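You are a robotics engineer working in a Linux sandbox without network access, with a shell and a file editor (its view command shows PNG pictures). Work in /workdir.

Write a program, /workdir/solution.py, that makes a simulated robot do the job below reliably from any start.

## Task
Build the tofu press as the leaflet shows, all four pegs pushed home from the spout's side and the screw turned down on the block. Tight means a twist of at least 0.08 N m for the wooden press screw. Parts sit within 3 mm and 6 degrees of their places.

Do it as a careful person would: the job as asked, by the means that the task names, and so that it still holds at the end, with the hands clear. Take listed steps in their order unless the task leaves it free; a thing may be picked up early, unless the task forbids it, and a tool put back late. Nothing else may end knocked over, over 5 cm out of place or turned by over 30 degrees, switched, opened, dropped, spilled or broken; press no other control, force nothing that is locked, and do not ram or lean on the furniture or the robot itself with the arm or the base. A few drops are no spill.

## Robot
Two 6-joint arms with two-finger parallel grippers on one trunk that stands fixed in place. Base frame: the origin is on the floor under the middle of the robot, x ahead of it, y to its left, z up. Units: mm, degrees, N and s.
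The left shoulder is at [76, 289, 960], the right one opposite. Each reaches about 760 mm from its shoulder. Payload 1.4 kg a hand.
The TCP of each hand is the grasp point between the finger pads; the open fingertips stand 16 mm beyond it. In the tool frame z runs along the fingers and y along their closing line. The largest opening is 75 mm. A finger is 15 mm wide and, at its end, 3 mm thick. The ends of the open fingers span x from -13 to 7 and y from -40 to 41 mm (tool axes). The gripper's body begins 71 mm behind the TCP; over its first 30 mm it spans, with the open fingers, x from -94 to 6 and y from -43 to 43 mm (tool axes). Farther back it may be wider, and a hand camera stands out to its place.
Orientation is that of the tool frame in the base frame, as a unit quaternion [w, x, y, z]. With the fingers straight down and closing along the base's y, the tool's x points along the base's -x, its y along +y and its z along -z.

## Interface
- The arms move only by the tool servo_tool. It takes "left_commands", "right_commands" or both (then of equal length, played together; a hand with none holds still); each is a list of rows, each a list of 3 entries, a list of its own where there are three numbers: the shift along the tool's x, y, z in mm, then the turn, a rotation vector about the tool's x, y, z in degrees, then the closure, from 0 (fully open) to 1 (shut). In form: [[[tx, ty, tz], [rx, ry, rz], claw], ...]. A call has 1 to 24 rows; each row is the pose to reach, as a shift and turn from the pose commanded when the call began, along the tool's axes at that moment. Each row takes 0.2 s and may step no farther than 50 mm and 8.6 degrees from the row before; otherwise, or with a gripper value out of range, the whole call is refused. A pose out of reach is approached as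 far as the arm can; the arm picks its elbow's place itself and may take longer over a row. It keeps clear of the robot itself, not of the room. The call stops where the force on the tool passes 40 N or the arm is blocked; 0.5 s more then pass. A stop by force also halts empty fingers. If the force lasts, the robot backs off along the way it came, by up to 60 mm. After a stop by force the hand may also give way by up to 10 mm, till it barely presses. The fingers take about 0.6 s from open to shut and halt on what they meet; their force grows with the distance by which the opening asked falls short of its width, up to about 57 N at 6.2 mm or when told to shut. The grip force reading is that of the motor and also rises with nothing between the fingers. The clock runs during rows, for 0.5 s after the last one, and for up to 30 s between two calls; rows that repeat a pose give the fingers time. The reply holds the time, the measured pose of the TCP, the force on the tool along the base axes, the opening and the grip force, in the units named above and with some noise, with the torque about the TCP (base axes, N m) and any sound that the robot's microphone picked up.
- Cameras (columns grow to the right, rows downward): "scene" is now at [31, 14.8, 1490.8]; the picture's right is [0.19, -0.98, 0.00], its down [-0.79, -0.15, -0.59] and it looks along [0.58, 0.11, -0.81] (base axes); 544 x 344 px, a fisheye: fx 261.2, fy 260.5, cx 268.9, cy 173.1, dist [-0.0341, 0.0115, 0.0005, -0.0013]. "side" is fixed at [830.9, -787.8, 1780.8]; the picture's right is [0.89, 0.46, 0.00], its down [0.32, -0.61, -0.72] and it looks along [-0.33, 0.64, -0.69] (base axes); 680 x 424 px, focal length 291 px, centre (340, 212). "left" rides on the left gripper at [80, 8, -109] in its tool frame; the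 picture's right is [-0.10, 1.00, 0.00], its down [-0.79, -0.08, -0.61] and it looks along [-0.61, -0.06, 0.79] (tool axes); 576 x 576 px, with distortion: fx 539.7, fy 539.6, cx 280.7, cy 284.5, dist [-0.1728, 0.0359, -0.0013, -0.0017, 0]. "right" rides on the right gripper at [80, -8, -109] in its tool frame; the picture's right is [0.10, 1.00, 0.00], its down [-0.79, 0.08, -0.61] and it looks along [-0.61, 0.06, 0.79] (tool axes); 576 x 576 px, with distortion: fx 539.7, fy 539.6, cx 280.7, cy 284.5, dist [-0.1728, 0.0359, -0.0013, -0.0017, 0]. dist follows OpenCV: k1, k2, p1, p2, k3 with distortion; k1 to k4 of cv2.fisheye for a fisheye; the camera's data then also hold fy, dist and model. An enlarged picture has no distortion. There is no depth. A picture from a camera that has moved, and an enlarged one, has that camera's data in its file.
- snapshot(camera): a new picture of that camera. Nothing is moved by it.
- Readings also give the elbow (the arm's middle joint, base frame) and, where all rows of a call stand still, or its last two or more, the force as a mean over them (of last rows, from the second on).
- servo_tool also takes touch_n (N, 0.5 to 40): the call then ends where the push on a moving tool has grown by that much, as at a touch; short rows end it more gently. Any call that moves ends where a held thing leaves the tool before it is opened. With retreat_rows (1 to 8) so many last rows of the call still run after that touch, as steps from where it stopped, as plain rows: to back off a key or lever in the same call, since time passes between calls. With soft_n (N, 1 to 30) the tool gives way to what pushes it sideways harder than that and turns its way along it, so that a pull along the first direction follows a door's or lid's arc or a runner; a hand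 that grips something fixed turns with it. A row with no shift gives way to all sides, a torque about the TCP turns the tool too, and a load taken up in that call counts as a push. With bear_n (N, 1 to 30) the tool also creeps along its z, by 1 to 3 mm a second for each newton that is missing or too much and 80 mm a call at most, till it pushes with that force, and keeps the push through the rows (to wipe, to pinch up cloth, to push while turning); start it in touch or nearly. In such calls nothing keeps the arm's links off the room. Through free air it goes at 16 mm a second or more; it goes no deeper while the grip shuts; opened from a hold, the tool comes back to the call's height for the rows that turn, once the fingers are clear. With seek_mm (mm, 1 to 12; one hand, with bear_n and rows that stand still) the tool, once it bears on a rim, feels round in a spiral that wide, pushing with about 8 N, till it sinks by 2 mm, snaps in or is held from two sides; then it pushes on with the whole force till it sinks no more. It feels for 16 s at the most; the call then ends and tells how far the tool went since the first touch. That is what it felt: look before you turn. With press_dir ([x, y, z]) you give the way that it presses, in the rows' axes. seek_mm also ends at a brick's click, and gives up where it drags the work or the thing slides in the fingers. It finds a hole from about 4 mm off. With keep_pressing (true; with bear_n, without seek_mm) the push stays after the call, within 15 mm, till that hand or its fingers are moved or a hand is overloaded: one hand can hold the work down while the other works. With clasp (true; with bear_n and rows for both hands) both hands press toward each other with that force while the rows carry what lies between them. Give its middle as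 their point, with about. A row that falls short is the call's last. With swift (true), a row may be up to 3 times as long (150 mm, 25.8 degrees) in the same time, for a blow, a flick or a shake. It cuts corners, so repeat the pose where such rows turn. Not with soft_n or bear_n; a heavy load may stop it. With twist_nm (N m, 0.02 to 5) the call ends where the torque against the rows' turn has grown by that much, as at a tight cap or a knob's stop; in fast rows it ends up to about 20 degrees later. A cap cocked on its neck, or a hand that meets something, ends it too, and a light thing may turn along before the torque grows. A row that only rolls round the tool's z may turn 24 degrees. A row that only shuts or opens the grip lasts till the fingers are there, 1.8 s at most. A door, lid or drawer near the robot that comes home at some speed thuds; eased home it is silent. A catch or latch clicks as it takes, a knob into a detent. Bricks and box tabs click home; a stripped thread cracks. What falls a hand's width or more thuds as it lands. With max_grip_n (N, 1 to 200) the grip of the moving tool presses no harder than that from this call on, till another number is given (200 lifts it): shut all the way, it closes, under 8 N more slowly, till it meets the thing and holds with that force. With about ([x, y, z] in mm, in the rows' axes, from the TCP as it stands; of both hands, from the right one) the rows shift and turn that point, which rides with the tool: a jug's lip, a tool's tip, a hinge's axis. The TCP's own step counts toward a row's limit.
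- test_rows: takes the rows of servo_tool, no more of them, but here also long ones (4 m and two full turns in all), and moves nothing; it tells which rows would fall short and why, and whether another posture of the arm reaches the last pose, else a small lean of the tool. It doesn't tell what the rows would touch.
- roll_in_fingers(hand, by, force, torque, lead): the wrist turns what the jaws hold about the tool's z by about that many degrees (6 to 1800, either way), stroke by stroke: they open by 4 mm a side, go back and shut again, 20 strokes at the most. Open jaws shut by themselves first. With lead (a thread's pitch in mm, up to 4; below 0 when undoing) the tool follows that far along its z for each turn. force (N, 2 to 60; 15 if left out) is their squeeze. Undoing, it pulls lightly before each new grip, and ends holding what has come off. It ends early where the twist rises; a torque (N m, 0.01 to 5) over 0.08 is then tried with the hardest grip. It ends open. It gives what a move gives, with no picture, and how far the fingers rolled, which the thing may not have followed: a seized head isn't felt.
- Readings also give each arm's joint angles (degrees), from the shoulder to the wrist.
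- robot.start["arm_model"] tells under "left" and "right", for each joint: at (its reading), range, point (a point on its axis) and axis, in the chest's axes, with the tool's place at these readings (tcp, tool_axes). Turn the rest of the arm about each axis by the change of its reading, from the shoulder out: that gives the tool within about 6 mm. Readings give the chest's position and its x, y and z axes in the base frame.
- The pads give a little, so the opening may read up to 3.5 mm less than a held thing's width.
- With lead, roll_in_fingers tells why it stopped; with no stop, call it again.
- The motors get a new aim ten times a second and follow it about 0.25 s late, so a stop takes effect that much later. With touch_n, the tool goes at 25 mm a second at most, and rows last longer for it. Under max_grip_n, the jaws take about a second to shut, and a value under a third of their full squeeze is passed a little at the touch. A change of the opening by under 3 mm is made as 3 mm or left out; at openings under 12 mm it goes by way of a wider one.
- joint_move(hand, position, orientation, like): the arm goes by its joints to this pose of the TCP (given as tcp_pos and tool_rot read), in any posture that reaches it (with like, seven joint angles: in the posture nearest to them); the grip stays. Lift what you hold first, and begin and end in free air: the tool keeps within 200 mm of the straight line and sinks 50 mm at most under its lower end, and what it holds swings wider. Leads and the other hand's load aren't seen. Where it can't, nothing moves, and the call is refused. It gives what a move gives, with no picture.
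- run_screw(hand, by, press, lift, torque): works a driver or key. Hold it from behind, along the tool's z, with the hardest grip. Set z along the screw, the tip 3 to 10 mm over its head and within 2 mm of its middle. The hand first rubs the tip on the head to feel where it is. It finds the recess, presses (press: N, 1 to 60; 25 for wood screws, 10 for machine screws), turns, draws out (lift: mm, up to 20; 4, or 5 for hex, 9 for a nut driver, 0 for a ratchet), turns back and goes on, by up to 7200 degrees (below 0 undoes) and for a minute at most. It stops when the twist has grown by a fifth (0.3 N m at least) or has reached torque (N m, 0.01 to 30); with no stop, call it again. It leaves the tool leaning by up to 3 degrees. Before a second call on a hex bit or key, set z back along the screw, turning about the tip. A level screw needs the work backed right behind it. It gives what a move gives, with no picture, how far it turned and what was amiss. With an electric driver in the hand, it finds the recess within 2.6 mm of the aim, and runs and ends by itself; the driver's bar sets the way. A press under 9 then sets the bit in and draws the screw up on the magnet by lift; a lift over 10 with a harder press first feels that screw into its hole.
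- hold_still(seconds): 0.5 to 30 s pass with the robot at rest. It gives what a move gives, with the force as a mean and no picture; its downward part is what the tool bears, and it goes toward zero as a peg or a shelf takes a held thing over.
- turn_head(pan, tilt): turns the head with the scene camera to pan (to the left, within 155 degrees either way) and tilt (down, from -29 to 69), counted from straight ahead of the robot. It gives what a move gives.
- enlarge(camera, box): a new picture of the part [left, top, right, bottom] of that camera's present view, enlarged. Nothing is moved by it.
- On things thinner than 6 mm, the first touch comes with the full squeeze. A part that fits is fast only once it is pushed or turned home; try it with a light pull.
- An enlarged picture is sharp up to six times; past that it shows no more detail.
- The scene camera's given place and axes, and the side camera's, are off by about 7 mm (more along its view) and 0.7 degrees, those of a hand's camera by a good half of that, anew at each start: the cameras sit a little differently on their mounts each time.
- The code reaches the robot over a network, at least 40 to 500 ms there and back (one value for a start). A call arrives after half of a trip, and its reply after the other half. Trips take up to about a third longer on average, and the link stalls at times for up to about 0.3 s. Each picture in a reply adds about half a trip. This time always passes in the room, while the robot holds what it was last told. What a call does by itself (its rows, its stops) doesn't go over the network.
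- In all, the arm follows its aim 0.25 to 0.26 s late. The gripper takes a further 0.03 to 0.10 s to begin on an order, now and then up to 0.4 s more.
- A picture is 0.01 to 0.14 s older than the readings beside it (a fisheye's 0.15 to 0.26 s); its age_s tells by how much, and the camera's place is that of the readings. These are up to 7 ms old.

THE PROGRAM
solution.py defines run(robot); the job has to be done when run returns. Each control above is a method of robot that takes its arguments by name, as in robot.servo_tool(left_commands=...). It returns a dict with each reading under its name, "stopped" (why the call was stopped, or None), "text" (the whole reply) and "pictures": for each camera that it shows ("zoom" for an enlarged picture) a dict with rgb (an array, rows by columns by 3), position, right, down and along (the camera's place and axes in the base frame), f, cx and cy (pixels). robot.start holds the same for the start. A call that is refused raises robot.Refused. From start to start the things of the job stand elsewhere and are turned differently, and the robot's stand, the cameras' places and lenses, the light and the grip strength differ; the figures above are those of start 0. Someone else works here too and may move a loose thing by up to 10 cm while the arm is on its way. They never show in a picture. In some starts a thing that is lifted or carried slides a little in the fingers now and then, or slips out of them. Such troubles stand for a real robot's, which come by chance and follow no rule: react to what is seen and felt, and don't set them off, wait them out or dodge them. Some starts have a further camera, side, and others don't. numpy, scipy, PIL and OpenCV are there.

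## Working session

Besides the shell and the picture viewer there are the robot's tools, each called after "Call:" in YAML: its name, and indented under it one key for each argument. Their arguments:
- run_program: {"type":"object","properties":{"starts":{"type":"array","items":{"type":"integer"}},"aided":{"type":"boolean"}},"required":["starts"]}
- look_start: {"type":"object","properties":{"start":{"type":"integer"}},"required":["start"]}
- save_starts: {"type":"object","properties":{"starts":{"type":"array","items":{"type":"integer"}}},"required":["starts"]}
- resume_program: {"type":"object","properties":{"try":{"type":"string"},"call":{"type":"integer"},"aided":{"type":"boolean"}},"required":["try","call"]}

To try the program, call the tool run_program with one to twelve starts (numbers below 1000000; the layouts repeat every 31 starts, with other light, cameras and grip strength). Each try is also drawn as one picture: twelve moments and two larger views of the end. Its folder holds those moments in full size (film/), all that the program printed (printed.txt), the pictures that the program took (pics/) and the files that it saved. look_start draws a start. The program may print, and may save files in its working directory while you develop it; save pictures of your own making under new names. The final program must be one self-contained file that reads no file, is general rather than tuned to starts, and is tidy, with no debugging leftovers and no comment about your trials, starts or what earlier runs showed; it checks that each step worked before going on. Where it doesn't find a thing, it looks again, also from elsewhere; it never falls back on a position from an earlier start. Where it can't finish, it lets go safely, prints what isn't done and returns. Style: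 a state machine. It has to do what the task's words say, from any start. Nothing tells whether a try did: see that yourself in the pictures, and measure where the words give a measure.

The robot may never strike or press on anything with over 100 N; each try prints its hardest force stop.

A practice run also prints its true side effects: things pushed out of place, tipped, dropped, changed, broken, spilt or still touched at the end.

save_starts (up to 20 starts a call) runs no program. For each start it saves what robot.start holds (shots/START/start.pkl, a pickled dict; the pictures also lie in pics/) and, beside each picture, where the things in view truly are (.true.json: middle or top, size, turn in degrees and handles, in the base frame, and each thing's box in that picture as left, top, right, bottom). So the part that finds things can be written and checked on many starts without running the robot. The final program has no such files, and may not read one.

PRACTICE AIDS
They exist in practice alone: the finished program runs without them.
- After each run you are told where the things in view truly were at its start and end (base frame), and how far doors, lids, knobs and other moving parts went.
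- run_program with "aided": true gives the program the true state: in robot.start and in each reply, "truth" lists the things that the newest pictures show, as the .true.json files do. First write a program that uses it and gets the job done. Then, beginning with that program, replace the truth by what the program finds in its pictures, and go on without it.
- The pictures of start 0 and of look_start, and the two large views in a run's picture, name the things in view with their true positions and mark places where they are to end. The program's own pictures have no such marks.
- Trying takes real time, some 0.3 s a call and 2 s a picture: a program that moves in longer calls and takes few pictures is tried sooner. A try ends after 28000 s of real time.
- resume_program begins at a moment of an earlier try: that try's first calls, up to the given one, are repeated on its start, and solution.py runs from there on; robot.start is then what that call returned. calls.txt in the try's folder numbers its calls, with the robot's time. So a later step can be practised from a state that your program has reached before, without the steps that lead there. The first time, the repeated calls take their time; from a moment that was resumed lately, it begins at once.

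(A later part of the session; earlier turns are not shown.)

```bash
cd /workdir; cat src/80_machine.py; cat src/x_dev.py; cat dev.sh build.sh; cat rp.py
```

```text
# ---------------------------------------------------------------- the state machine

class Job:
    """Each state is a method that does its part and names the next state. Any trouble leads to recover."""
    MOST_TROUBLES, MOST_STATES = 16, 400

    def __init__(self, robot):
        self.world = World(robot)
        self.hands = Hands(self.world)
        self.planner = self.hands.planner
        self.state, self.move, self.step = "start", None, None
        self.states = self.troubles = self.fumbles = self.pushes = self.strokes = 0
        self.tight, self.unsure = False, []

    def run(self):
        while self.state:
            self.advance()
        self.report()

    def advance(self):
        self.states += 1
        try:
            self.state = getattr(self, self.state)()
        except (Trouble, self.world.robot.Refused, ValueError, IndexError, cv2.error) as trouble:
            print(f"{self.state}: {trouble}")
            if self.state in ("fetch", "fit", "lay_down", "tighten") and isinstance(self.move, Move):
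                self.planner.resent(self.move)
            self.troubles += 1
            self.state = "recover" if self.troubles < self.MOST_TROUBLES + 5 else None

    def report(self):
        missing = [f"{step.kind.name} not fitted" for step in STEPS if not self.world.holder(step)]
        missing += ["peg not home"] * len(self.proud(3)) + ["screw not tight"] * (not self.tight)
        print("Not done: " + ", ".join(missing) if missing else "The press is built and its screw is tight.")

    def proud(self, by):
        return [part for part in self.world.parts if part.name == "peg" and part.step and self.world.left(part) > by]

    def start(self):
        for arm in self.world.arms:
            self.hands.park(arm)
        self.world.aim_head()
        self.world.survey()
        return "calibrate"

    def calibrate(self):
        """Learn how each camera sits on its hand and how the joints are off, by looking at the fingers and the kit."""
        world = self.world
        x, y, z = world.base.middle
        for arm in world.arms:
            for out, yaw, tilt, opening in ((60, 0, 0, 75), (40, 45, 15, 25), (-110, -35, 25, 50)):
                R = turn(yaw * arm.side * EZ) @ turn(-tilt * EY) @ DOWN
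                self.hands.go(arm, frame((min(x - 170, 400), y - arm.side * (170 + out), z + 150), R), opening)
                world.look(arm, fingers=True, tries=8)
        return "choose"

    def choose(self):
        """Plan the next move: push a peg home, bring the base to its berth, or take the leaflet's next step."""
        world, planner = self.world, self.planner
        self.move, self.fumbles = None, 0
        if self.troubles >= self.MOST_TROUBLES or self.states > self.MOST_STATES:
            return "finish"
        if self.unsure or self.proud(min((2.1 if self.tight else 3.5 if self.strokes else 1.3) + 0.2 * self.pushes, 2.8 + (not self.tight))):
            return "push_home"
        self.pushes = 0
        if self.tight:
            return "finish"
        if not world.base.known:
            raise Trouble("the base is not found")
        berth = planner.berth()
        if berth is not None:
            for part in planner.blockers(berth)[:1]:
                step = next(step for step in STEPS if step.kind is part.kind and not world.holder(step))
                self.move, self.step = planner.toward([part], step, berth)
                return self.chosen(part)
            self.move, self.step = planner.haul(berth), None
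            if self.move:
                return "fetch"
        step = next((step for step in STEPS if not world.holder(step)), None)
        if step is None:
            return "tighten"
        parts = [part for part in world.known() if part.kind is step.kind and part.parent is world.table]
        if not parts:
            self.step = step
            return "search"
        self.move, self.step = planner.toward(parts, step)
        return self.chosen(min(parts, key=lambda part: part.middle[0]))

    def chosen(self, part):
        if self.move:
            return "fetch"
        self.move = self.planner.hook(part)
        if self.move is None:
            self.planner.daring, part.known = min(self.planner.daring + 1, 3), False
            raise Trouble(f"the {part.name} is out of reach")
        return "rake"

    def search(self):
        """The next step's part is not found on the table: it may have fallen into its place."""
        part = next(part for part in self.world.parts if part.kind is self.step.kind and not part.known)
        for arm in self.world.arms:
            self.hands.park(arm)
        self.world.suppose(part, self.step, self.world.SEEN + 0.08)
        if not part.known:
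            raise Trouble(f"no {part.name} is found")
        return "choose"

    def rake(self):
        self.hands.rake(*self.move)
        return "choose"

    def fetch(self):
        if not self.hands.take(self.move):
            return "choose"
        if self.move.part is self.world.base:
            return "drag"
        self.hands.lift(self.move.arm)
        return "fit" if self.step else "lay_down"

    def drag(self):
        self.hands.drag(self.move)
        return "choose"

    def lay_down(self):
        self.hands.lay_down(self.move)
        return "choose"

    def fit(self):
        Fitting(self.hands, self.move, self.step).run()
        self.planner.daring = 0
        return "inspect" if self.world.astray(self.move.part) or self.step is STEPS[-1] else "choose"

    def push_home(self):
        peg = self.unsure.pop() if self.unsure else max(self.proud(0), key=self.world.left)
        self.pushes += 1
        self.hands.push_home(peg)
        if self.pushes > 5 and peg in self.proud(2.8):
            raise Trouble("the peg does not go home")
        return "inspect" if self.tight and not self.unsure else "choose"

    def tighten(self):
        """One stroke of the screw. Turning works the beam's pegs out a little, so they get another push at the end."""
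        world = self.world
        self.move = self.planner.stroke(world.holder(STEPS[-1]))
        self.strokes += 1
        if self.hands.take(self.move) and self.hands.twist(self.move):
            if world.headroom() > 4:
                raise Trouble("the screw sticks over the block")
            self.tight, self.unsure = True, [world.holder(step) for step in STEPS[-3:-1]]
        return "inspect" if self.tight or self.strokes % 4 == 0 else "choose"

    def inspect(self):
        for arm in self.world.arms:
            self.hands.park(arm)
        self.world.inspect()
        return "choose"

    def recover(self):
        """Lay down what a hand still holds, get the hands clear and take stock."""
        world, lost = self.world, None
        for arm in world.arms:
            if arm.held and (arm.width < arm.span - 2.5 or self.fumbles > 1):
                lost = arm.held
                world.loose(lost, False)
            elif arm.held:
                return "put_down"
            self.hands.clear(arm)
        if lost and self.step and length((lost.middle - world.seat(self.step)[:3, 3])[:2]) < 60:
            world.suppose(lost, self.step, world.SURE)
        world.survey()
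        return "inspect"

    def put_down(self):
        """Lay a part down at a free place, or else where it came from."""
        self.fumbles += 1
        self.move = (self.fumbles < 2 and self.planner.aside(self.move)) or self.move._replace(end=self.move.part.origin)
        self.hands.lay_down(self.move)
        return "recover"

    def finish(self):
        for arm in self.world.arms:
            self.hands.clear(arm)


def run(robot):
    Job(robot).run()


# ================================================================ development only
import pickle, time, os, io, traceback
np.set_printoptions(precision=1, suppress=True, linewidth=200)
_JQ = [cv2.IMWRITE_JPEG_QUALITY, 97, cv2.IMWRITE_JPEG_SAMPLING_FACTOR, cv2.IMWRITE_JPEG_SAMPLING_FACTOR_444]
def _table():
    t = {k: v for k, v in globals().items() if isinstance(v, (type, Shape, Step)) and k[0] != '_'}
    for n in ('KINDS', 'STEPS', 'FINGERS'):
        for i, v in enumerate(globals()[n]): t[(n, i)] = v
    return t
_T = _table(); _I = {id(v): k for k, v in _T.items()}
def dumps(obj, robot):
    f = io.BytesIO(); p = pickle.Pickler(f, 4)
    p.persistent_id = lambda o: 'robot' if o is robot else _I.get(id(o))
    p.dump(obj); return f.getvalue()
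def loads(data, robot):
    u = pickle.Unpickler(io.BytesIO(data)); u.persistent_load = lambda k: robot if k == 'robot' else _T[k]
    return u.load()
class Logged:
    def __init__(s, robot, n=0):
        s._r = robot; s.Refused = robot.Refused; s.start = robot.start; s.n = n; s.clock = 0; s.truth = None
        s._f = open('log.pkl', 'wb'); s.txt = open('dev.txt', 'w'); s._put('start', {}, robot.start)
        os.makedirs('ov', exist_ok=True); os.makedirs('ck', exist_ok=True)
    def _put(s, name, kw, r):
        d = {k: v for k, v in r.items() if k != 'pictures'}; s.last = r; s.clock = r.get('clock', s.clock); d['n'] = s.n
        d['pictures'] = {k: dict({a: b for a, b in c.items() if a != 'rgb'}, jpg=cv2.imencode('.jpg', c['rgb'], _JQ)[1]) for k, c in r.get('pictures', {}).items()}
        pickle.dump((name, kw, d, 0), s._f); s._f.flush()
    def say(s, *a): print('%4d %6.1f' % (s.n, s.clock), *a, file=s.txt, flush=True)
    def __getattr__(s, name):
        def call(**kw):
            try: r = getattr(s._r, name)(**kw)
            except s.Refused as e: s.say('REFUSED', name, e); raise
            s.n += 1; s._put(name, kw, r)
            if r.get('stopped'): s.say('STOPPED', r['stopped'])
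            t = r.get('text', '')
            for line in t.split('\n'):
                if any(k in line.lower() for k in ('thud', 'click', 'crack', 'sound', 'heard')): s.say('SOUND', line[:200])
            return r
        return call
def overlay(picture, bodies, covers=(), text=''):
    im = np.clip(picture.rgb, 0, 255); im = (255 * (np.clip(im / np.percentile(im, 99), 0, 1)) ** 0.8).astype(np.uint8)
    m = Marks(picture, list(bodies), covers)
    if len(m.point):
        o, w = picture.edges_near(m, 4); q = (w * np.exp(-0.5 * (o / 1.3) ** 2)).max(1)
        for p, k in zip(m.pixel, q):
            cv2.circle(im, (int(p[0] * 16), int(p[1] * 16)), 14, (0, 255, 0) if k > .35 else (255, 0, 255), -1, cv2.LINE_AA, 4)
    cv2.putText(im, text, (3, 16), 0, .6, (0, 0, 0), 3); cv2.putText(im, text, (3, 16), 0, .6, (255, 255, 0), 1)
    return im
def _wrap(cls, name):
    def deco(f):
        old = getattr(cls, name); setattr(cls, name, lambda s, *a, **k: f(old, s, *a, **k))
    return deco
def _rel(f):
    T = f.relative(); return 'rel %s %s tips %s' % (T[:3, 3], turn_of(T), carry(T, f.step.tip + np.append(f.step.corner * f.signs, 0)) - f.step.tip - np.append(f.step.corner * f.signs, 0))
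def instrument():
    @_wrap(World, 'picture')
    def _(old, w, *a, **k):
        w.robot.pic = old(w, *a, **k); return w.robot.pic
    @_wrap(World, '_fitted')
    def _(old, w, *a, **k):
        fit = old(w, *a, **k); w.robot.fits.append(fit); return fit
    @_wrap(World, 'look')
    def _(old, w, arm=None, *a, **k):
        r = w.robot; r.fits = []; open('ck/l%04d.pkl' % (r.n + 1), 'wb').write(dumps((w, arm, a, k), r)); t = time.process_time()
        before = {p: p.pose for p in w.known()}; hand = arm and arm.pose
        v = old(w, arm, *a, **k); t = time.process_time() - t; sc = {}
        for f in r.fits:
            for b in f.count:
                if f.count[b] >= 10: sc[b] = f.score[b]
        moved = ' '.join('%s%s%s' % (p.name[:5], *gap(before[p], p.pose)) for p in before if np.abs(carry(before[p], p.shape.corners) - carry(p.pose, p.shape.corners)).max() > 1.5)
        r.say('  look', arm.name if arm else 'head', '%.1fs' % t, ' '.join('%s%s%d' % (getattr(b, 'name', 'F').replace(' board', '').replace(' tray', '')[:5], ':' if v.get(b, 1) > 0.36 else '!', 100 * x) for b, x in sc.items()), 'hand %s%s' % gap(hand, arm.pose) if arm else '', '|', moved)
        covers = [c for o in w.arms for c in o.covers if o is not arm]
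        im = overlay(r.pic, w.known() + (arm.fingers if arm else []), covers, '%d %s' % (r.n, r.job.state))
        cv2.imwrite('ov/%04d.jpg' % r.n, im[:, :, ::-1]); return v
    @_wrap(World, 'study')
    def _(old, w, tiles):
        r = w.robot; open('ck/s%04d.pkl' % r.n, 'wb').write(dumps(w, r)); before = {p: p.middle for p in w.known()}; t = time.process_time()
        old(w, tiles); t = time.process_time() - t
        r.say('  survey %.0fs missing' % t, [p.name for p in w.parts if not p.known], 'moved', [(p.name, p.middle - before[p]) for p in before if length(p.middle - before[p]) > 3])
        cv2.imwrite('ov/%04d_s.jpg' % r.n, overlay(Survey(w, tiles).picture, w.known(), [c for a in w.arms for c in a.covers])[:, :, ::-1])
    @_wrap(Arm, 'follow')
    def _(old, a, path, push=None, free=True, **k):
        if not len(path): return
        try: old(a, path, push, free, **k)
        finally: a.world.robot.say('    move', a.name[0], len(path), 'err %s %s' % gap(a.forward(path[-1]), a.pose), 'push %s' % push[0] if push else '', 'bias', a.bias, 'F', vec(*a.world.robot.last.get(a.name + '_force', ())), 'Tz %s' % a.world.robot.last.get(a.name + '_ft_torque', [0] * 3)[2] if a.world.robot.job.state in ('tighten', 'wind') else '', 'w', a.width)
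    @_wrap(Arm, 'jaws')
    def _(old, a, *x, **k):
        p = a.pose; old(a, *x, **k); a.world.robot.say('  jaws', x, '->', a.width, 'hand %s%s' % gap(p, a.pose))
    for name in ('align', 'enter', 'press', 'observe', 'withdraw'):
        @_wrap(Fitting, name)
        def _(old, f, *a, name=name, **k):
            out = old(f, *a, **k); f.world.robot.say('  ' + name.upper(), _rel(f)); return out
    @_wrap(Job, 'advance')
    def _(old, job):
        r = job.world.robot; open('ck/j%04d_%s.pkl' % (r.n, job.state), 'wb').write(dumps(job, r)); r.say(job.state.upper()); was, n = job.state, job.troubles
        old(job); m = job.move
        if was in ('inspect', 'wind', 'tighten'):
            w = job.world; sc = w.holder(STEPS[-1])
            r.say('STATE', 'pegs', vec(*[w.left(p) for p in w.parts if p.name == 'peg' and p.step]), 'room %.1f' % w.headroom() if sc else '', 'tight', job.tight)
        if job.troubles > n: r.say('TROUBLE')
        if was == 'choose' and job.state == 'fetch':
            T = m.part.world() @ m.start @ m.grip
            r.say('PLAN', m.part.name, m.arm.name, 'cost %.1f w%d' % (m.cost, m.width), T[:3, 3], T[:3, 2], 'step', STEPS.index(job.step) if job.step in STEPS else None, m.signs, m.short)
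        if was == 'tighten' and m:
            S = inverse(job.world.base.world()) @ m.part.world(); r.say('STROKE', m.arm.name, 'w%d sweep %d' % (m.width, m.end), S[:3, 3], turn_of(S))
        if was == 'fit' and job.troubles == n:
            r.say('SEATED', m.part.name, *gap(job.world.base.world() @ job.step.place @ m.end, m.part.world()))
    for name in [n for n, f in vars(Job).items() if callable(f) and n not in ('advance', 'run', '__init__', 'proud', 'chosen', 'report')]:
        @_wrap(Job, name)
        def _(old, job):
            try: return old(job)
            except (ValueError, IndexError, cv2.error): job.world.robot.say('TROUBLE: BUG', traceback.format_exc()); raise
    old_init = Trouble.__init__
    def init(s, *a): old_init(s, *a); _LOG[0].say('TROUBLE:', *a)
    Trouble.__init__ = init
_LOG = []
STOP = lambda job: False
AFTER = lambda job: None
RESUME = None
def run(robot):
    instrument()
    if RESUME:
        import glob
        key = robot.start.get('clock')
        path = RESUME if isinstance(RESUME, str) else min(RESUME.items(), key=lambda kv: abs(kv[0] - key))[1]
        r = Logged(robot, int(os.path.basename(path)[1:5])); job = loads(open(path, 'rb').read(), r)
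    else:
        r = Logged(robot); job = Job(r)
    _LOG.append(r); r.job = job
    try:
        while job.state and not STOP(job): job.advance()
        job.report(); AFTER(job)
    except Exception:
        r.say(traceback.format_exc()); print(traceback.format_exc()[-400:])
    print('steps', sum(p.step is not None for p in job.world.parts), 'troubles', job.troubles, 'calls', r.n, 'clock', r.clock, 'cpu %.0f' % time.process_time())
#!/bin/bash
# dev.sh 'extra python' : builds the instrumented solution.py
cd /workdir; ./build.sh; cat prog.py src/x_dev.py > devprog.py; (cat devprog.py; echo "$1") > solution.py; python -c "import ast;ast.parse(open('solution.py').read())"
#!/bin/bash
cd /workdir; cat src/[0-9]*.py > prog.py
# replay helper: rp.load(dir, n) -> world, arm, args, kwargs, with a robot that hands out the logged pictures
import devprog, pickle, glob
from devprog import *
import lg
class Rep:
    class Refused(Exception): pass
    def __init__(s,d):
        s.L={e[2]['n']:e for e in lg.load(d)}; s.n=0
        st=min(s.L); s.start=dict(s.L[st][2])
    def enlarge(s,**k):
        s.n+=1; return dict(pictures=dict(zoom=lg.pic(s.L[s.n][2]['pictures']['zoom'])))
_R={}
def look_at(d,n):
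    r=_R.setdefault(d,None) or Rep(d); _R[d]=r; r.n=n-1
    return loads(open('%s/ck/l%04d.pkl'%(d,n),'rb').read(),r)
def job_at(d,n):
    r=_R.setdefault(d,None) or Rep(d); _R[d]=r; r.n=n
    return loads(open(sorted(glob.glob('%s/ck/j%04d_*.pkl'%(d,n)))[0],'rb').read(),r)
```

```bash
cd /workdir; cat st.py v.sh tr.py sh.py ed.py g3.py; ls runs | tail -15; python st.py 017_start36 017_start47 017_start42 017_start50 2>&1 | cut -c1-200 | head -150
```

```text
# compact story of a run: one line per move
import sys,re
for d in sys.argv[1:]:
    print('==',d); line=''; t0=0
    for l in open('runs/%s/dev.txt'%d):
        w=l.split()
        if len(w)<3 or not w[0].isdigit(): continue
        k=w[2]; nums=lambda s:[float(x) for x in re.findall(r'-?\d+\.\d*',s)]
        if k=='PLAN' or k in('RAKE','PUSH_HOME','TIGHTEN','RECOVER','FINISH'):
            if line: print(line[:260])
            line='%s %ds '%(w[0],float(w[1]))+(re.sub(r'\[.*\] step','',' '.join(w[3:])).replace(' board','').replace('cost ','').replace('None None 0','aside') if k=='PLAN' else k)+':'
            ax=0 if 'peg' in l else 2
        elif k in('PRESS','ENTER','PECK'): line+=' %s%.0f'%({'PRESS':'','ENTER':'e','PECK':'p'}[k],abs(nums(l.split('rel')[1])[ax]))
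        elif k=='WITHDRAW': line+=' W'
        elif k=='SEATED': line+=' OK'+re.search(r'\[.*?\]',l).group(0).replace('  ',' ')
        elif k=='TROUBLE:': line+=' !!'+' '.join(w[3:])[:70]
        elif k in('SOUND','STOPPED','REFUSED'): line+=' '+k
    print(line[:260])
#!/bin/bash
# v.sh dir from to : the dev log between two call numbers
awk -v a=$2 -v b=${3:-99999} '$1>=a && $1<=b' runs/$1/dev.txt | sed 's/bias \[[^]]*\]//; s/np.float64//; s/   */  /g' | cut -c1-${4:-200}
import sys,lg
d,name=sys.argv[1:3]; a,b=int(sys.argv[3]),int(sys.argv[4]); last=None
for _,kw,r,_ in lg.load('runs/'+d):
    if a<=r['n']<=b and r.get('truth'):
        s=[(t['centre'],t['yaw'],t['tilt']) for t in r['truth'] if name in t['name']]
        if s!=last and s: print(r['n'],' '.join('%d,%d,%d/%d/%d'%(*c,y,t) for c,y,t in s)); last=s
import sys,cv2,lg
d=sys.argv[1]; cols=int(sys.argv[2]); sc=float(sys.argv[3])
import glob
ims=[cv2.imread(sorted(glob.glob('runs/%s/ov/%04d*.jpg'%(d,int(n))))[0])[:,:,::-1] for n in sys.argv[4:]]
ims=[cv2.resize(i,None,fx=576/i.shape[0],fy=576/i.shape[0],interpolation=cv2.INTER_AREA) for i in ims]
lg.sheet(ims,cols,'m',sc)
def sub(f,a,b,n=1):
    import glob
    f=glob.glob('/workdir/src/%s*'%f)[0]
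    s=open(f).read(); assert s.count(a)>=1,(f,a); assert n==0 or s.count(a)==1,('ambiguous',f,a); open(f,'w').write(s.replace(a,b))
from rp import *
import lg,sys
def wrist(arm):
    q=arm.q+arm.joints.offset; L=arm.linkage
    return arm.stand.pose@frame(L.points(q)[3],about(2,L.side*q[0])@about(1,q[1:4].sum()))
ims=[]
for d,n,k in (('017_start47',460,0),('017_start42',564,0),('017_start42',589,0),('017_start33',611,1),('017_start48',637,1),('017_start44',760,0)):
    w,_,a,kw=look_at('runs/'+d,n); pic=w.picture(None,a[0]); arm=w.arms[k]
    im=np.clip(pic.rgb,0,255); im=(255*(im/255)**0.6).astype(np.uint8)
    def draw(T,balls,col):
        p,dep=pic.project(carry(T,balls[:,:3]))
        for c,z,r in zip(p,dep,balls[:,3]): cv2.circle(im,(int(c[0]),int(c[1])),int(r*pic.f/z),col,1)
    hb=hand_balls(round(arm.width)); draw(arm.pose,hb[hb[:,3]>14],(0,255,0))
    draw(wrist(arm),np.array([(-45,0,0,33),(-72,0,0,33),(0,0,-74,36)],float),(255,0,0))
    ims.append(cv2.resize(im,(576,576)))
lg.sheet(ims,3,'m',0.85)
016_start41
016_start43
016_start45
017_start33
017_start34
017_start36
017_start38
017_start39
017_start42
017_start44
017_start46
017_start47
017_start48
017_start49
017_start50
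== 017_start36
22 65s screw right 6.1 w57  aside:
39 97s base left 1.9 w49  aside:
53 125s long left 1.3 w17  0 (1, -1) 0: e9 8 W e8 8 7 3 2 6 4 W e0 1 OK[ 0. -0.6 0.5]
109 212s long left 1.3 w17  1 (-1, -1) 0: e1 0 OK[ 0.3 -0.3 0.4]
134 251s end left 3.2 w12  aside:
154 290s end left 3.1 w12  2 (1, 1) 0: e56 42 28 28 28 27 27 27 27 27 28 28 28 27 28 28 W e56 44 27 27 28 28 28 27 27 27 28 28 28 28 28 28 W e62 55 39 27 27 27 27 28 28 28 28 28 28 28 28 28 28 W e59 5
276 503s RECOVER:
285 524s RECOVER:
294 531s long left 0.3 w12  1 (-1, -1) 0: e1 1 OK[-0.  0.1 0.4]
320 576s end left 2.9 w12  2 (1, 1) 0: e52 42 31 32 31 32 31 31 30 30 20 7 1 OK[ 0.1 -0.2 0.7]
364 647s end left 0.2 w12  3 (1, 1) 0: e54 42 22 3 0 OK[-0.6 0.1 0.6]
392 693s grate right 3.7 w14  4 (-1, -1) 0: STOPPED !!the right arm was stopped: stopped in row 4 (right hand): the held thi
405 717s RECOVER:
414 725s grate right 6.1 w14  4 (-1, -1) 0: e50 38 20 0 OK[-0.9 -0.6 -0.1]
439 773s lid right 0.1 w20  5 (-1, -1) 0: e37 33 30 20 5 5 1 OK[ 0.8 -0. -1. ]
478 838s block left 1.3 w45  6 (1, 1) 0: e7 2 2 OK[ 1.5 -1.3 -0.6]
504 883s upright right 4.7 w34  aside:
525 928s upright right 3.0 w34  7 (1, -1) 0: e31 24 7 1 OK[ 0.7 -0.1 0.1]
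552 978s RAKE:
561 997s upright right 4.3 w34  8 (1, -1) 0: e34 27 12 0 OK[ 0.3 -0.2 0. ]
588 1041s peg right 8.3 w16  9 (1, 1) 12: e46 40 36 33 17 16 9 OK[-10.7  0.1 -1. ]
621 1094s PUSH_HOME:
633 1120s peg left 4.5 w16  10 (1, 1) 12: e43 34 18 16 9 OK[-8.3 0.5 -0.8]
661 1169s PUSH_HOME:
671 1185s beam right 3.0 w42  11 (-1, 1) 0: e42 33 12 1 OK[-0.1 -0.1 -0. ]
700 1233s peg left 3.5 w16  12 (1, 1) 12: e33 22 1 OK[-2.4 0.5 -1.3]
725 1274s PUSH_HOME:
735 1290s peg left 2.6 w16  13 (1, 1) 0: e35 27 8 4 OK[ 0.8 0.2 -0.8]
760 1330s screw right 3.3 w57  14 (1, 1) 0: e15 10 2 OK[ 0.3 -0.3 0.5]
794 1399s TIGHTEN:
807 1426s TIGHTEN:
820 1449s TIGHTEN:
833 1473s TIGHTEN:
849 1502s PUSH_HOME:
861 1524s TIGHTEN:
874 1552s TIGHTEN:
887 1576s TIGHTEN:
901 1601s TIGHTEN:
917 1631s TIGHTEN:
929 1656s TIGHTEN:
942 1680s TIGHTEN:
957 1707s TIGHTEN:
973 1738s TIGHTEN:
984 1760s TIGHTEN:
997 1784s TIGHTEN:
1010 1809s TIGHTEN:
1028 1840s PUSH_HOME:
1039 1863s TIGHTEN:
1053 1895s TIGHTEN:
1068 1921s TIGHTEN:
1084 1949s TIGHTEN:
1104 1984s TIGHTEN:
1126 2017s PUSH_HOME:
1141 2045s TIGHTEN:
1181 2101s TIGHTEN:
1224 2157s TIGHTEN:
1271 2220s PUSH_HOME:
1281 2238s PUSH_HOME:
1296 2266s FINISH:
== 017_start47
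21 56s block left 2.7 w45  aside:
40 96s base left 1.9 w49  aside:
55 123s long left 1.3 w17  0 (1, -1) 0: e8 8 3 1 OK[0.1 0.4 0.3]
85 167s long left 1.3 w17  1 (-1, -1) 0: e0 1 OK[ 0. -0.1 0.2]
109 205s end left 1.3 w12  2 (1, 1) 0: e56 49 29 22 3 1 W e56 49 33 31 W e56 48 32 31 31 31 30 30 31 31 30 30 30 31 30 30 W e58 50 34 27 30 30 29 28 30 28 29 29 28 28 28 28 W !!the end board does not 
198 358s RECOVER:
207 378s RECOVER:
216 385s long right 0.3 w12  0 (-1, -1) 0: e2 0 OK[-0.2 0.5 0.4]
239 428s end left 0.2 w12  2 (1, 1) 0: e54 43 20 0 OK[-0.2 -0.6 0.6]
265 474s end left 0.2 w12  3 (1, 1) 0: e56 45 24 6 0 OK[-0.3 -0.5 0.5]
291 515s grate right 3.7 w14  4 (-1, -1) 0: e50 40 21 2 OK[ 0.2 -0.7 -0.8]
317 564s lid right 0.1 w20  5 (-1, -1) 0: e35 22 2 OK[ 0.1 -0.8 -1.1]
343 604s block left 1.3 w45  6 (1, 1) 0: e4 1 OK[ 0.3 -1.7 -0.1]
372 652s upright right 3.9 w34  7 (1, -1) 0: e34 23 5 0 OK[ 0.5 -0.2 0.3]
401 704s RAKE:
412 726s upright right 4.0 w34  8 (1, -1) 0: e33 25 7 0 OK[0.9 0.1 0.1]
437 767s peg left 10.6 w16  aside:
455 803s peg left 8.0 w16  9 (1, 1) 12: !!the peg is not where it was expected
460 811s RECOVER:
469 820s peg left 7.6 w16  9 (1, 1) 12: !!the peg is not where it was expected
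474 835s RECOVER:
483 844s peg left 10.0 w16  9 (1, 1) 12: !!the peg is not where it was expected
488 876s RECOVER:
497 886s peg left 9.8 w16  9 (1, 1) 12: !!the peg is not where it was expected
502 916s RECOVER:
511 926s peg left 12.2 w16  9 (1, 1) 12: !!the peg is not where it was expected
== 017_start42
22 69s block left 2.7 w45  aside:
41 107s base left 1.9 w49  aside:
54 131s long left 0.3 w12  0 (-1, -1) 0: e17 18 6 4 3 W e4 2 W e6 5 W e10 7 7 6 W !!the long board does not go in
124 273s RECOVER:
133 293s RECOVER:
142 301s base left 1.9 w49  aside:
154 342s long left 0.3 w12  0 (-1, -1) 0: e12 6 5 7 5 W e8 6 0 OK[-0.  0.3 0.3]
196 410s long left 1.3 w17  1 (-1, -1) 0: e2 1 OK[0.1 0.5 0.3]
222 449s end left 2.7 w12  2 (1, 1) 0: e55 41 20 1 OK[-0.7 0.7 0.4]
250 499s end left 0.2 w12  3 (1, 1) 0: e54 44 31 30 29 29 22 17 0 OK[-0.4 0.9 0.9]
286 553s grate right 3.7 w14  4 (-1, -1) 0: e53 48 33 17 0 OK[-1.3 -1.2 -0.2]
314 605s lid right 0.1 w20  5 (-1, -1) 0: e36 28 11 1 OK[-1.4 0.9 -0.5]
341 656s block left 1.3 w45  6 (1, 1) 0: e6 1 OK[-1.1 0.3 -0.6]
367 703s upright right 3.9 w34  7 (1, -1) 0: e36 25 10 2 OK[1. 0.1 0.3]
396 755s RAKE:
404 772s upright right 3.3 w34  8 (1, -1) 0: e32 22 3 1 OK[ 0.5 -0.1 0.3]
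434 818s peg right 6.4 w16  9 (1, 1) 12: e46 38 34 18 14 OK[-14.2 -1.1 -1.2]
463 864s PUSH_HOME:
474 890s peg left 4.3 w16  10 (1, 1) 12: e44 34 15 14 OK[-12.1 -0.3 -1.1]
500 932s PUSH_HOME: !!the beam is out of reach
512 958s RECOVER:
522 970s beam right 4.2 w42  11 (-1, 1) 0: e47 34 17 0 OK[0.5 0.1 0.3]
548 1015s peg left 3.2 w16  12 (1, 1) 0: e35 25 7 5 OK[ 0.3 -0.9 -1. ]
574 1055s peg left 2.3 w16  13 (1, 1) 0: e32 24 4 5 OK[ 1.  0.5 -0.8]
599 1091s screw left 7.3 w57  aside: !!the left hand has met something on its way to the screw
607 1106s RECOVER:
616 1114s screw left 7.4 w57  aside: !!the left hand has met something on its way to the screw
624 1135s RECOVER:
633 1143s screw left 10.2 w57  aside: !!the left hand has met something on its way to the screw
641 1166s RECOVER:
650 1174s screw left 10.4 w57  aside: !!the left hand has met something on its way to the screw
== 017_start50
21 52s screw left 6.3 w57  aside:
39 91s base left 1.9 w49  aside:
51 113s long left 1.3 w17  0 (1, -1) 0: e1 0 OK[ 0.3 -0.5 0.4]
74 147s long left 1.3 w17  1 (-1, -1) 0: e2 0 OK[-0.3 0.7 0.3]
100 185s end left 1.8 w12  2 (1, 1) 0: e54 45 25 3 1 OK[-0.4 0.3 0.3]
127 230s end left 0.2 w12  3 (1, 1) 0: e54 43 24 4 0 OK[-0.4 0.5 0.4]
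153 271s grate right 3.8 w14  4 (-1, -1) 0: e60 59 59 58 W e60 60 59 59 W e59 59 59 57 W e61 60 59 57 W !!the grate does not go in
215 388s RECOVER:
224 409s RECOVER:
233 417s grate right 6.2 w14  4 (-1, -1) 0: e47 37 16 0 OK[-0.3 -1.6 -1.1]
259 467s lid right 0.1 w20  5 (-1, -1) 0: e33 25 6 0 OK[-1. -0.8 -1.2]
286 515s block left 1.3 w45  6 (1, 1) 0: e2 0 OK[-0.5 -1.8 -0.5]
309 553s upright right 4.1 w34  7 (1, -1) 0: e32 22 2 OK[ 0.4 -0.2 0.6]
336 600s RAKE:
345 619s upright right 3.3 w34  8 (1, -1) 0: e31 21 1 OK[0.5 0.2 0.2]
370 659s peg left 11.4 w16  aside:
389 698s peg left 8.6 w16  9 (1, 1) 0: e45 35 16 11 0 OK[-1.6 0.2 -0.5]
416 738s PUSH_HOME:
426 752s peg left 4.4 w16  10 (1, 1) 12: e45 37 33 18 18 8 OK[-7.7 0.2 -1. ]
455 796s PUSH_HOME:
465 812s beam right 2.3 w42  11 (-1, 1) 0: e43 37 24 4 1 OK[ 0.6 0. -0.1]
495 860s peg left 3.4 w16  12 (1, 1) 0: e33 21 2 OK[-2.1 -0.2 -0.3]
524 904s PUSH_HOME:
534 920s peg left 2.6 w16  13 (1, 1) 0: e34 25 6 5 OK[ 0.8 -1.2 -0.8]
561 960s screw left 3.8 w57  14 (1, 1) 0: e14 6 2 OK[ 0.6 -0.2 -0.6]
591 1011s PUSH_HOME:
601 1028s PUSH_HOME:
610 1041s TIGHTEN:
623 1071s TIGHTEN:
637 1094s TIGHTEN:
```

```bash
cd /workdir; ./v.sh 017_start36 53 172 170 | grep -v "move" | cut -c1-170 | head -90; python tr.py 017_start36 long 50 300 | tail -25
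```

```text
  53  125.1  look left 0.2s left:59 base:80 long:83 long:83 block:54 hand [0.4 0.7 0.9][0.2 0.  0. ] | base[8.6 3.3 0. ][ 0.  -0.  1.5]
  53  125.1 CHOOSE
  53  125.1 PLAN long board left cost 1.3 w17 [553.9 300.2 802.3] [ 0.6 -0.  -0.8] step 0 (1, -1) 0
  53  125.1 FETCH
  56  131.4  look left 0.2s left:48 long:89 long:85 end:99 end:92 hand [0.2 1.4 0.9][-0.1  0.  0.2] | 
  58  133.3  look left 0.1s left:38 long:89 long:82 end:94 end:91 hand [0.3 0.7 0.7][0.  0.  0.1] | 
  61  138.0  jaws (0,) -> 16.5 hand [ 0.2 -0.3  0.1][ 0.  -0.1 -0.1]
  63  139.9  look left 0.2s left:59 long:89 end:94 hand [ 0.3 -0.7  0.5][ 0.1  0.  -0.1] | 
  63  139.9 FIT
  65  145.6  look left 0.3s left:82 base:79 long:90 long:90 hand [-0.3 -0.7  0.7][ 0.2 -0.1 -0.2] | 
  67  147.8  look left 0.2s left:86 base:87 long:91 long:92 hand [ 0.4 -0.4  0.2][-0.  0.1 -0. ] | 
  68  147.8  look head 0.2s base:80 long:89  | 
  68  147.8  OBSERVE rel [-3.8  2.7 13.6] [ 1.6 14.2 -0.1] tips [-4.4  2.7  9.6]
  68  147.8  ALIGN rel [-3.8  2.7 13.6] [ 1.6 14.2 -0.1] tips [-4.4  2.7  9.6]
  69  153.1  ENTER rel [ 5.8 -5.1  8.7] [-0.8 -0.9 -0. ] tips [ 5.7 -5.  10.1]
  70  154.4  PRESS rel [ 6.2 -3.9  8.5] [-0.8 -0.9 -0. ] tips [ 6.1 -3.9 10. ]
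  71  154.4  look left 0.3s left:85 base:64 long:87 long:90 hand [ 1.  -0.3  1. ][ 0.1 -0.1  0.1] | 
  72  154.4  look head 0.2s base:83 long:86  | 
  72  154.4  OBSERVE rel [ 7.2 -3.9  9.3] [-0.7 -1.2 -0.1] tips [ 7.1 -3.9 10.6]
  73  156.7  WITHDRAW rel [ 6.3 -4.6  8.6] [-0.6 -1.2 -0.2] tips [ 6.  -4.6  9.8]
  75  158.9  look left 0.2s left:86 base:78 long:91 long:90 hand [0.4 0.1 0.9][ 0.  -0.1 -0.1] | 
  76  158.9  look head 0.2s base:82 long:82  | 
  76  158.9  OBSERVE rel [-0.3  1.9 22. ] [ 1.1 13.3 -0.2] tips [-1.  1.9 18.9]
  80  165.1  ALIGN rel [-2.5  3.1 14. ] [ 1.7 14.2  0. ] tips [-3.  3.2  9.7]
  81  169.3  ENTER rel [ 4.9 -5.7  8.4] [-0.9 -0.9 -0.1] tips [ 4.7 -5.7 10.1]
  82  170.6  PRESS rel [ 5.9 -3.8  7.5] [-0.6 -1.2  0.1] tips [ 6.1 -3.8  8.7]
  83  170.6  look left 0.2s left:84 base:68 long:87 long:90 hand [ 0.7 -1.  1.5][ 0.1 -0.1 -0.1] | 
  84  170.6  look head 0.2s base:83 long:85  | 
  84  170.6  OBSERVE rel [ 6.5 -4.7  8.9] [-0.5 -1.4  0.2] tips [ 6.8 -4.6  9.9]
  85  175.3  PRESS rel [ 1.8 -4.  7.4] [-0.2 -0.4 -0. ] tips [ 1.8 -4.  7.8]
  86  179.4  PRESS rel [-1.8 -4.6  3.4] [-0.9  0.6  0.2] tips [-1.5 -4.6  4.8]
  87  180.8  PRESS rel [ 1.  -2.6  2.5] [-1.1  0.3  0.6] tips [ 2.  -2.5  4.4]
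  88  180.8  look left 0.2s left:82 base:69 long:83 long:87 hand [-0.  -0.6  1.2][-0.  -0.  -0.1] | long [-0.8 -0.6 -0.8][ 0.5 -0.2 -0.3]
  89  180.8  look head 0.2s base:80 long:81  | 
  89  180.8  OBSERVE rel [ 0.9 -3.8  5.1] [-1.8 -0.  0.5] tips [ 1.7 -3.7  8. ]
  90  185.6  PRESS rel [-1.3 -6.4  5.7] [-1.2  0.6 -0.1] tips [-1.5 -6.4  7.6]
  91  190.0  PRESS rel [-1.9 -6.9  4.3] [-1.4  0.6  0.2] tips [-1.6 -6.8  6.6]
  92  190.0  look left 0.2s left:85 base:67 long:83 long:90 hand [2.  2.2 1.1][ 0.1 -0.1  0.4] | 
  93  190.0  look head 0.2s base:80 long:81  | 
  93  190.0  OBSERVE rel [ 0.7 -4.7  5.7] [-1.5  0.4  0.5] tips [ 1.4 -4.6  8.2]
  94  192.7  WITHDRAW rel [ 1.4 -5.8  9.3] [-1.2 -0.  0.1] tips [ 1.6 -5.7 11.4]
  96  194.8  look left 0.2s left:85 base:84 long:86 long:91 hand [-0.2  0.1 -0.8][ 0.2  0.1 -0.1] | 
  97  194.8  look head 0.2s base:81 long:88  | 
  97  194.8  OBSERVE rel [-5.6  3.5 14.6] [ 2.2 14.4 -0.3] tips [-6.7  3.6  9.5]
 101  201.2  ALIGN rel [-4.  3.2 17.2] [ 1.5 14.3  0.1] tips [-4.3  3.2 13.2]
 102  205.6  ENTER rel [-1.4 -2.6  0.5] [-0.4  0.5 -0.2] tips [-1.7 -2.6  1.2]
 103  206.7  PRESS rel [-0.8 -1.6  0.8] [-0.3  0.3 -0.3] tips [-1.3 -1.6  1.2]
 104  206.7  look left 0.3s left:84 base:72 long:85 long:86 hand [0.3 0.6 0.2][-0.1 -0.1  0. ] | 
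 105  206.7  look head 0.2s base:80 long:84  | 
 105  206.7  OBSERVE rel [ 0.1 -0.6  0.6] [-0.1 -0.  -0.2] tips [-0.2 -0.7  0.8]
 107  210.2  jaws ((23.3),) -> 23.5 hand [0. 0. 0.][0. 0. 0.]
 109  212.3  look left 0.2s left:81 base:71 long:82 long:87 hand [1.1 1.2 0.8][ 0.1 -0.1  0.1] | 
 109  212.3 SEATED long board [ 0.  -0.6  0.5] [ 0.  -0.1 -0. ]
 109  212.3 CHOOSE
 109  212.3 PLAN long board left cost 1.3 w17 [609.  298.9 802.3] [ 0.5 -0.  -0.9] step 1 (-1, -1) 0
 109  212.3 FETCH
 112  218.8  look left 0.2s left:54 long:86 hand [-0.1 -0.6  0.7][0.1 0.1 0.2] | 
 114  220.6  look left 0.2s left:50 long:89 hand [0.2 0.  0.7][0.1 0.  0.1] | 
 119  227.6  jaws (0,) -> 16.5 hand [ 0.3 -1.1  0.3][-0.2  0.  -0.2]
 121  229.6  look left 0.2s left:58 long:86 hand [-0.6  2.4  0.9][0.  0.1 0.2] | 
 121  229.6 FIT
 123  236.2  look left 0.3s left:75 base:76 long:85 long:87 hand [-0.2 -1.9  1.4][ 0.1 -0.3 -0.2] | long [-1.3 -0.3  3.5][ 0.3 -3.2 -0.1]
 125  238.4  look left 0.3s left:75 base:79 long:89 block:53 hand [ 0.4 -0.  0.6][ 0.1 -0.  0. ] | 
 126  238.4  look head 0.2s base:78 long:62 long:86  | 
 126  238.4  OBSERVE rel [ 2.8  2.3 16.1] [  1.7 -14.4  -0.2] tips [ 3.1  2.4 11.7]
 126  238.4  ALIGN rel [ 2.8  2.3 16.1] [  1.7 -14.4  -0.2] tips [ 3.1  2.4 11.7]
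 127  244.2  ENTER rel [-0.5 -1.4  0.9] [ 0.1  0.2 -0. ] tips [-0.5 -1.4  0.8]
 128  245.4  PRESS rel [ 0.4  0.1 -0. ] [-0.  0.2  0.1] tips [0.5 0.1 0.1]
 129  245.4  look left 0.3s left:76 base:83 long:92 long:89 hand [-0.  -0.8  0.6][ 0.  -0.  -0.1] | 
 130  245.4  look head 0.2s base:82 long:87 long:87  | 
 130  245.4  OBSERVE rel [ 0.5 -0.4  0.4] [ 0.  0.3 -0. ] tips [ 0.5 -0.4  0.3]
 132  248.9  jaws ((23.3),) -> 23.5 hand [0.1 0.  0. ][-0. -0.  0.]
 134  251.1  look left 0.3s left:80 base:80 long:89 long:90 block:73 hand [1.  0.8 1. ][ 0.1 -0.  0.2] | 
 134  251.1 SEATED long board [ 0.3 -0.3  0.4] [ 0.1 -0.  -0. ]
 134  251.1 CHOOSE
 134  251.1 PLAN end board left cost 3.2 w12 [442.9 262.4 793.5] [ 0.  0.2 -1. ] step None None 0
 134  251.1 FETCH
 137  264.3  look left 0.3s left:67 end:89 end:89 block:68 peg:86 peg:83 peg:77 peg:77 hand [ 0.7 -1.4 -0. ][-0.3 -0.3 -0.1] | 
 139  266.3  look left 0.3s left:68 end:91 end:91 block:69 peg:86 peg:81 peg:78 peg:74 hand [ 0.1  0.3 -0.2][-0.2 -0.1 -0. ] | 
 143  272.6  jaws (0,) -> 11.2 hand [ 0.4 -0.1  0.7][0.1 0.1 0. ]
 145  274.5  look left 0.4s left:69 end:95 end:94 peg:87 peg:83 peg:75 peg:80 hand [ 0.3 -1.5  0.1][-0.2 -0.3 -0.2] | end b[ 1.  -0.1 -0.4][0.2 0.9 0.1]
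 145  274.5 LAY_DOWN
 148  282.5  look left 0.2s left:53 end:91 end:57 peg:58 hand [0.6 2.8 0.5][ 0.2 -0.1 -0.2] | 
 152  288.7  jaws ((32.0),) -> 32.1 hand [0.  0.1 0. ][0.  0.  0.1]
 154  290.9  look left 0.2s left:52 end:88 end:70 peg:63 hand [0.4 0.6 0. ][ 0.1 -0.  -0.1] | 
 154  290.9 CHOOSE
 154  290.9 PLAN end board left cost 3.1 w12 [404.2 415.8 786.1] [ 0.8 -0.  -0.6] step 2 (1, 1) 0
 154  290.9 FETCH
 156  296.6  look left 0.2s left:55 end:82 end:66 hand [-1.9  0.1 -1.4][-0.1  0.3  0. ] | 
 158  298.4  look left 0.2s left:55 end:82 end:69 hand [-0.2  1.4  0.9][-0.1 -0.1  0.1] | 
216 431,-92,795/-90/15 516,-92,795/-90/2
217 431,-92,795/-90/15 515,-92,795/-90/0
220 431,-92,795/-90/14 515,-92,795/-90/0
225 431,-91,795/-90/14 515,-92,795/-90/0
227 431,-91,795/-90/14 515,-91,795/-90/0
228 431,-91,795/-90/15 515,-91,795/-90/0
234 431,-92,795/-90/14 515,-92,795/-90/0
237 431,-92,795/-90/15 515,-92,795/-90/0
240 431,-92,795/-90/15 517,-92,795/-90/2
242 431,-92,795/-90/15 516,-92,795/-90/0
244 431,-92,795/-90/15 517,-92,795/-90/1
245 431,-92,795/-90/15 516,-92,795/-90/0
248 431,-92,795/-90/14 516,-92,795/-90/0
252 431,-91,795/-90/14 516,-92,795/-90/0
256 431,-91,795/-90/14 516,-91,795/-90/0
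260 431,-91,795/-90/15 516,-91,795/-90/0
263 431,-91,795/-90/14 516,-92,795/-90/0
264 431,-91,795/-90/15 516,-92,795/-90/0
265 431,-91,795/-90/14 516,-91,795/-90/0
268 431,-91,795/-90/15 517,-92,795/-90/2
270 431,-91,795/-90/15 516,-92,795/-90/0
271 431,-91,795/-90/15 516,-92,795/-90/1
272 431,-91,795/-90/15 516,-92,795/-90/0
275 431,-92,795/-90/15 516,-92,795/-90/0
276 431,-92,795/-90/14 516,-92,795/-90/0
```

```bash
cd /workdir; python tr.py 017_start36 long 100 215 | head -40; python tr.py 017_start47 long 80 200 | head -50; python sh.py 017_start36 3 0.8 167 168 170 171 174 175
```

```text
100 610,221,781/-91/0 523,-90,816/-90/14
101 610,221,781/-91/0 521,-88,810/-90/14
102 610,221,781/-91/0 516,-92,795/-90/0
117 610,219,781/-92/0 516,-92,795/-90/0
119 610,221,781/-91/0 516,-92,795/-90/0
120 611,221,805/-91/0 516,-92,795/-90/0
122 420,-95,818/-91/18 516,-92,795/-90/0
124 418,-90,810/-90/14 516,-92,795/-90/0
127 424,-92,796/-90/0 516,-92,795/-90/0
128 424,-92,795/-90/0 516,-92,795/-90/0
173 430,-92,795/-90/13 519,-92,795/-90/6
174 431,-92,795/-90/14 515,-92,795/-90/0
177 431,-92,795/-90/15 515,-92,795/-90/0
178 431,-92,795/-90/14 517,-92,795/-90/2
179 431,-92,795/-90/15 515,-92,795/-90/0
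180 431,-92,795/-90/15 518,-92,795/-90/4
181 431,-92,795/-90/15 516,-92,795/-90/1
182 431,-92,795/-90/16 516,-92,795/-90/0
184 431,-92,795/-90/15 516,-92,795/-90/0
186 431,-92,795/-90/15 518,-92,795/-90/4
187 431,-91,795/-90/14 515,-92,795/-90/0
188 431,-91,795/-90/15 515,-92,795/-90/0
192 431,-91,795/-90/15 516,-92,795/-90/0
193 431,-91,795/-90/14 515,-92,795/-90/0
200 431,-91,795/-90/14 515,-91,795/-90/0
204 431,-91,795/-90/15 515,-92,795/-90/0
207 432,-91,795/-90/16 515,-92,795/-90/0
208 432,-92,795/-90/16 515,-92,795/-90/0
209 432,-91,795/-90/16 515,-92,795/-90/0
212 431,-92,795/-90/15 515,-92,795/-90/0
213 431,-92,795/-90/15 516,-92,795/-90/1
214 431,-92,795/-90/15 515,-92,795/-90/0
80 620,275,781/-90/0 504,-51,795/-90/0
92 621,273,781/-90/0 504,-51,795/-90/0
93 621,276,781/-90/0 504,-51,795/-90/0
94 621,275,803/-90/0 504,-51,795/-90/0
96 407,-56,833/-91/14 504,-51,795/-90/0
97 405,-55,822/-91/14 504,-51,795/-90/0
99 407,-51,809/-90/14 504,-51,795/-90/0
102 413,-52,796/-90/0 504,-51,795/-90/0
103 412,-52,795/-90/0 504,-51,795/-90/0
108 412,-51,795/-90/0 504,-51,795/-90/0
138 412,-51,795/-90/0 505,-51,795/-90/1
139 412,-51,795/-90/0 504,-51,795/-90/0
141 412,-51,795/-90/0 509,-51,795/-90/10
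142 412,-52,795/-90/0 511,-51,795/-90/13
145 412,-52,795/-90/0 511,-51,795/-90/14
146 412,-52,795/-90/0 512,-52,795/-90/15
149 412,-52,795/-90/0 511,-51,795/-90/14
151 412,-52,795/-90/0 511,-52,795/-90/14
152 413,-52,795/-90/0 512,-52,795/-90/15
154 413,-52,795/-90/1 512,-52,795/-90/15
155 413,-52,795/-90/0 512,-52,795/-90/15
160 414,-52,795/-90/2 512,-52,795/-90/15
163 412,-52,795/-90/0 512,-52,795/-90/15
164 413,-52,795/-90/0 512,-52,795/-90/15
165 413,-52,795/-90/1 512,-52,795/-90/15
166 413,-52,795/-90/0 512,-52,795/-90/15
167 412,-52,795/-90/0 512,-52,795/-90/15
168 413,-52,795/-90/0 511,-52,795/-90/14
170 412,-52,795/-90/0 511,-52,795/-90/14
171 413,-52,795/-90/0 511,-52,795/-90/14
176 412,-52,795/-90/0 511,-51,795/-90/14
179 416,-52,795/-90/8 512,-51,795/-90/15
181 416,-52,795/-90/8 512,-51,795/-90/14
182 413,-52,795/-90/1 512,-51,795/-90/15
183 412,-52,795/-90/0 511,-51,795/-90/14
184 413,-52,795/-90/2 512,-51,795/-90/14
185 417,-52,795/-90/8 512,-51,795/-90/15
186 412,-52,795/-90/0 511,-52,795/-90/14
187 415,-52,796/-90/5 512,-52,795/-90/15
189 415,-52,796/-90/6 512,-52,795/-90/15
190 412,-52,795/-90/0 512,-52,795/-90/15
191 413,-52,795/-90/1 512,-52,795/-90/15
192 414,-52,796/-90/3 512,-52,795/-90/15
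193 416,-52,795/-90/6 512,-52,795/-90/15
194 415,-52,795/-90/6 512,-52,795/-90/15
195 414,-52,796/-90/3 512,-52,795/-90/15
198 412,-52,795/-90/0 511,-52,795/-90/14Traceback (most recent call last):
  File "/workdir/sh.py", line 4, in <module>
    ims=[cv2.imread(sorted(glob.glob('runs/%s/ov/%04d*.jpg'%(d,int(n))))[0])[:,:,::-1] for n in sys.argv[4:]]
                    ~~~~~~~~~~~~~~~~~~~~~~~~~~~~~~~~~~~~~~~~~~~~~~~~~~~~^^^
IndexError: list index out of range
```

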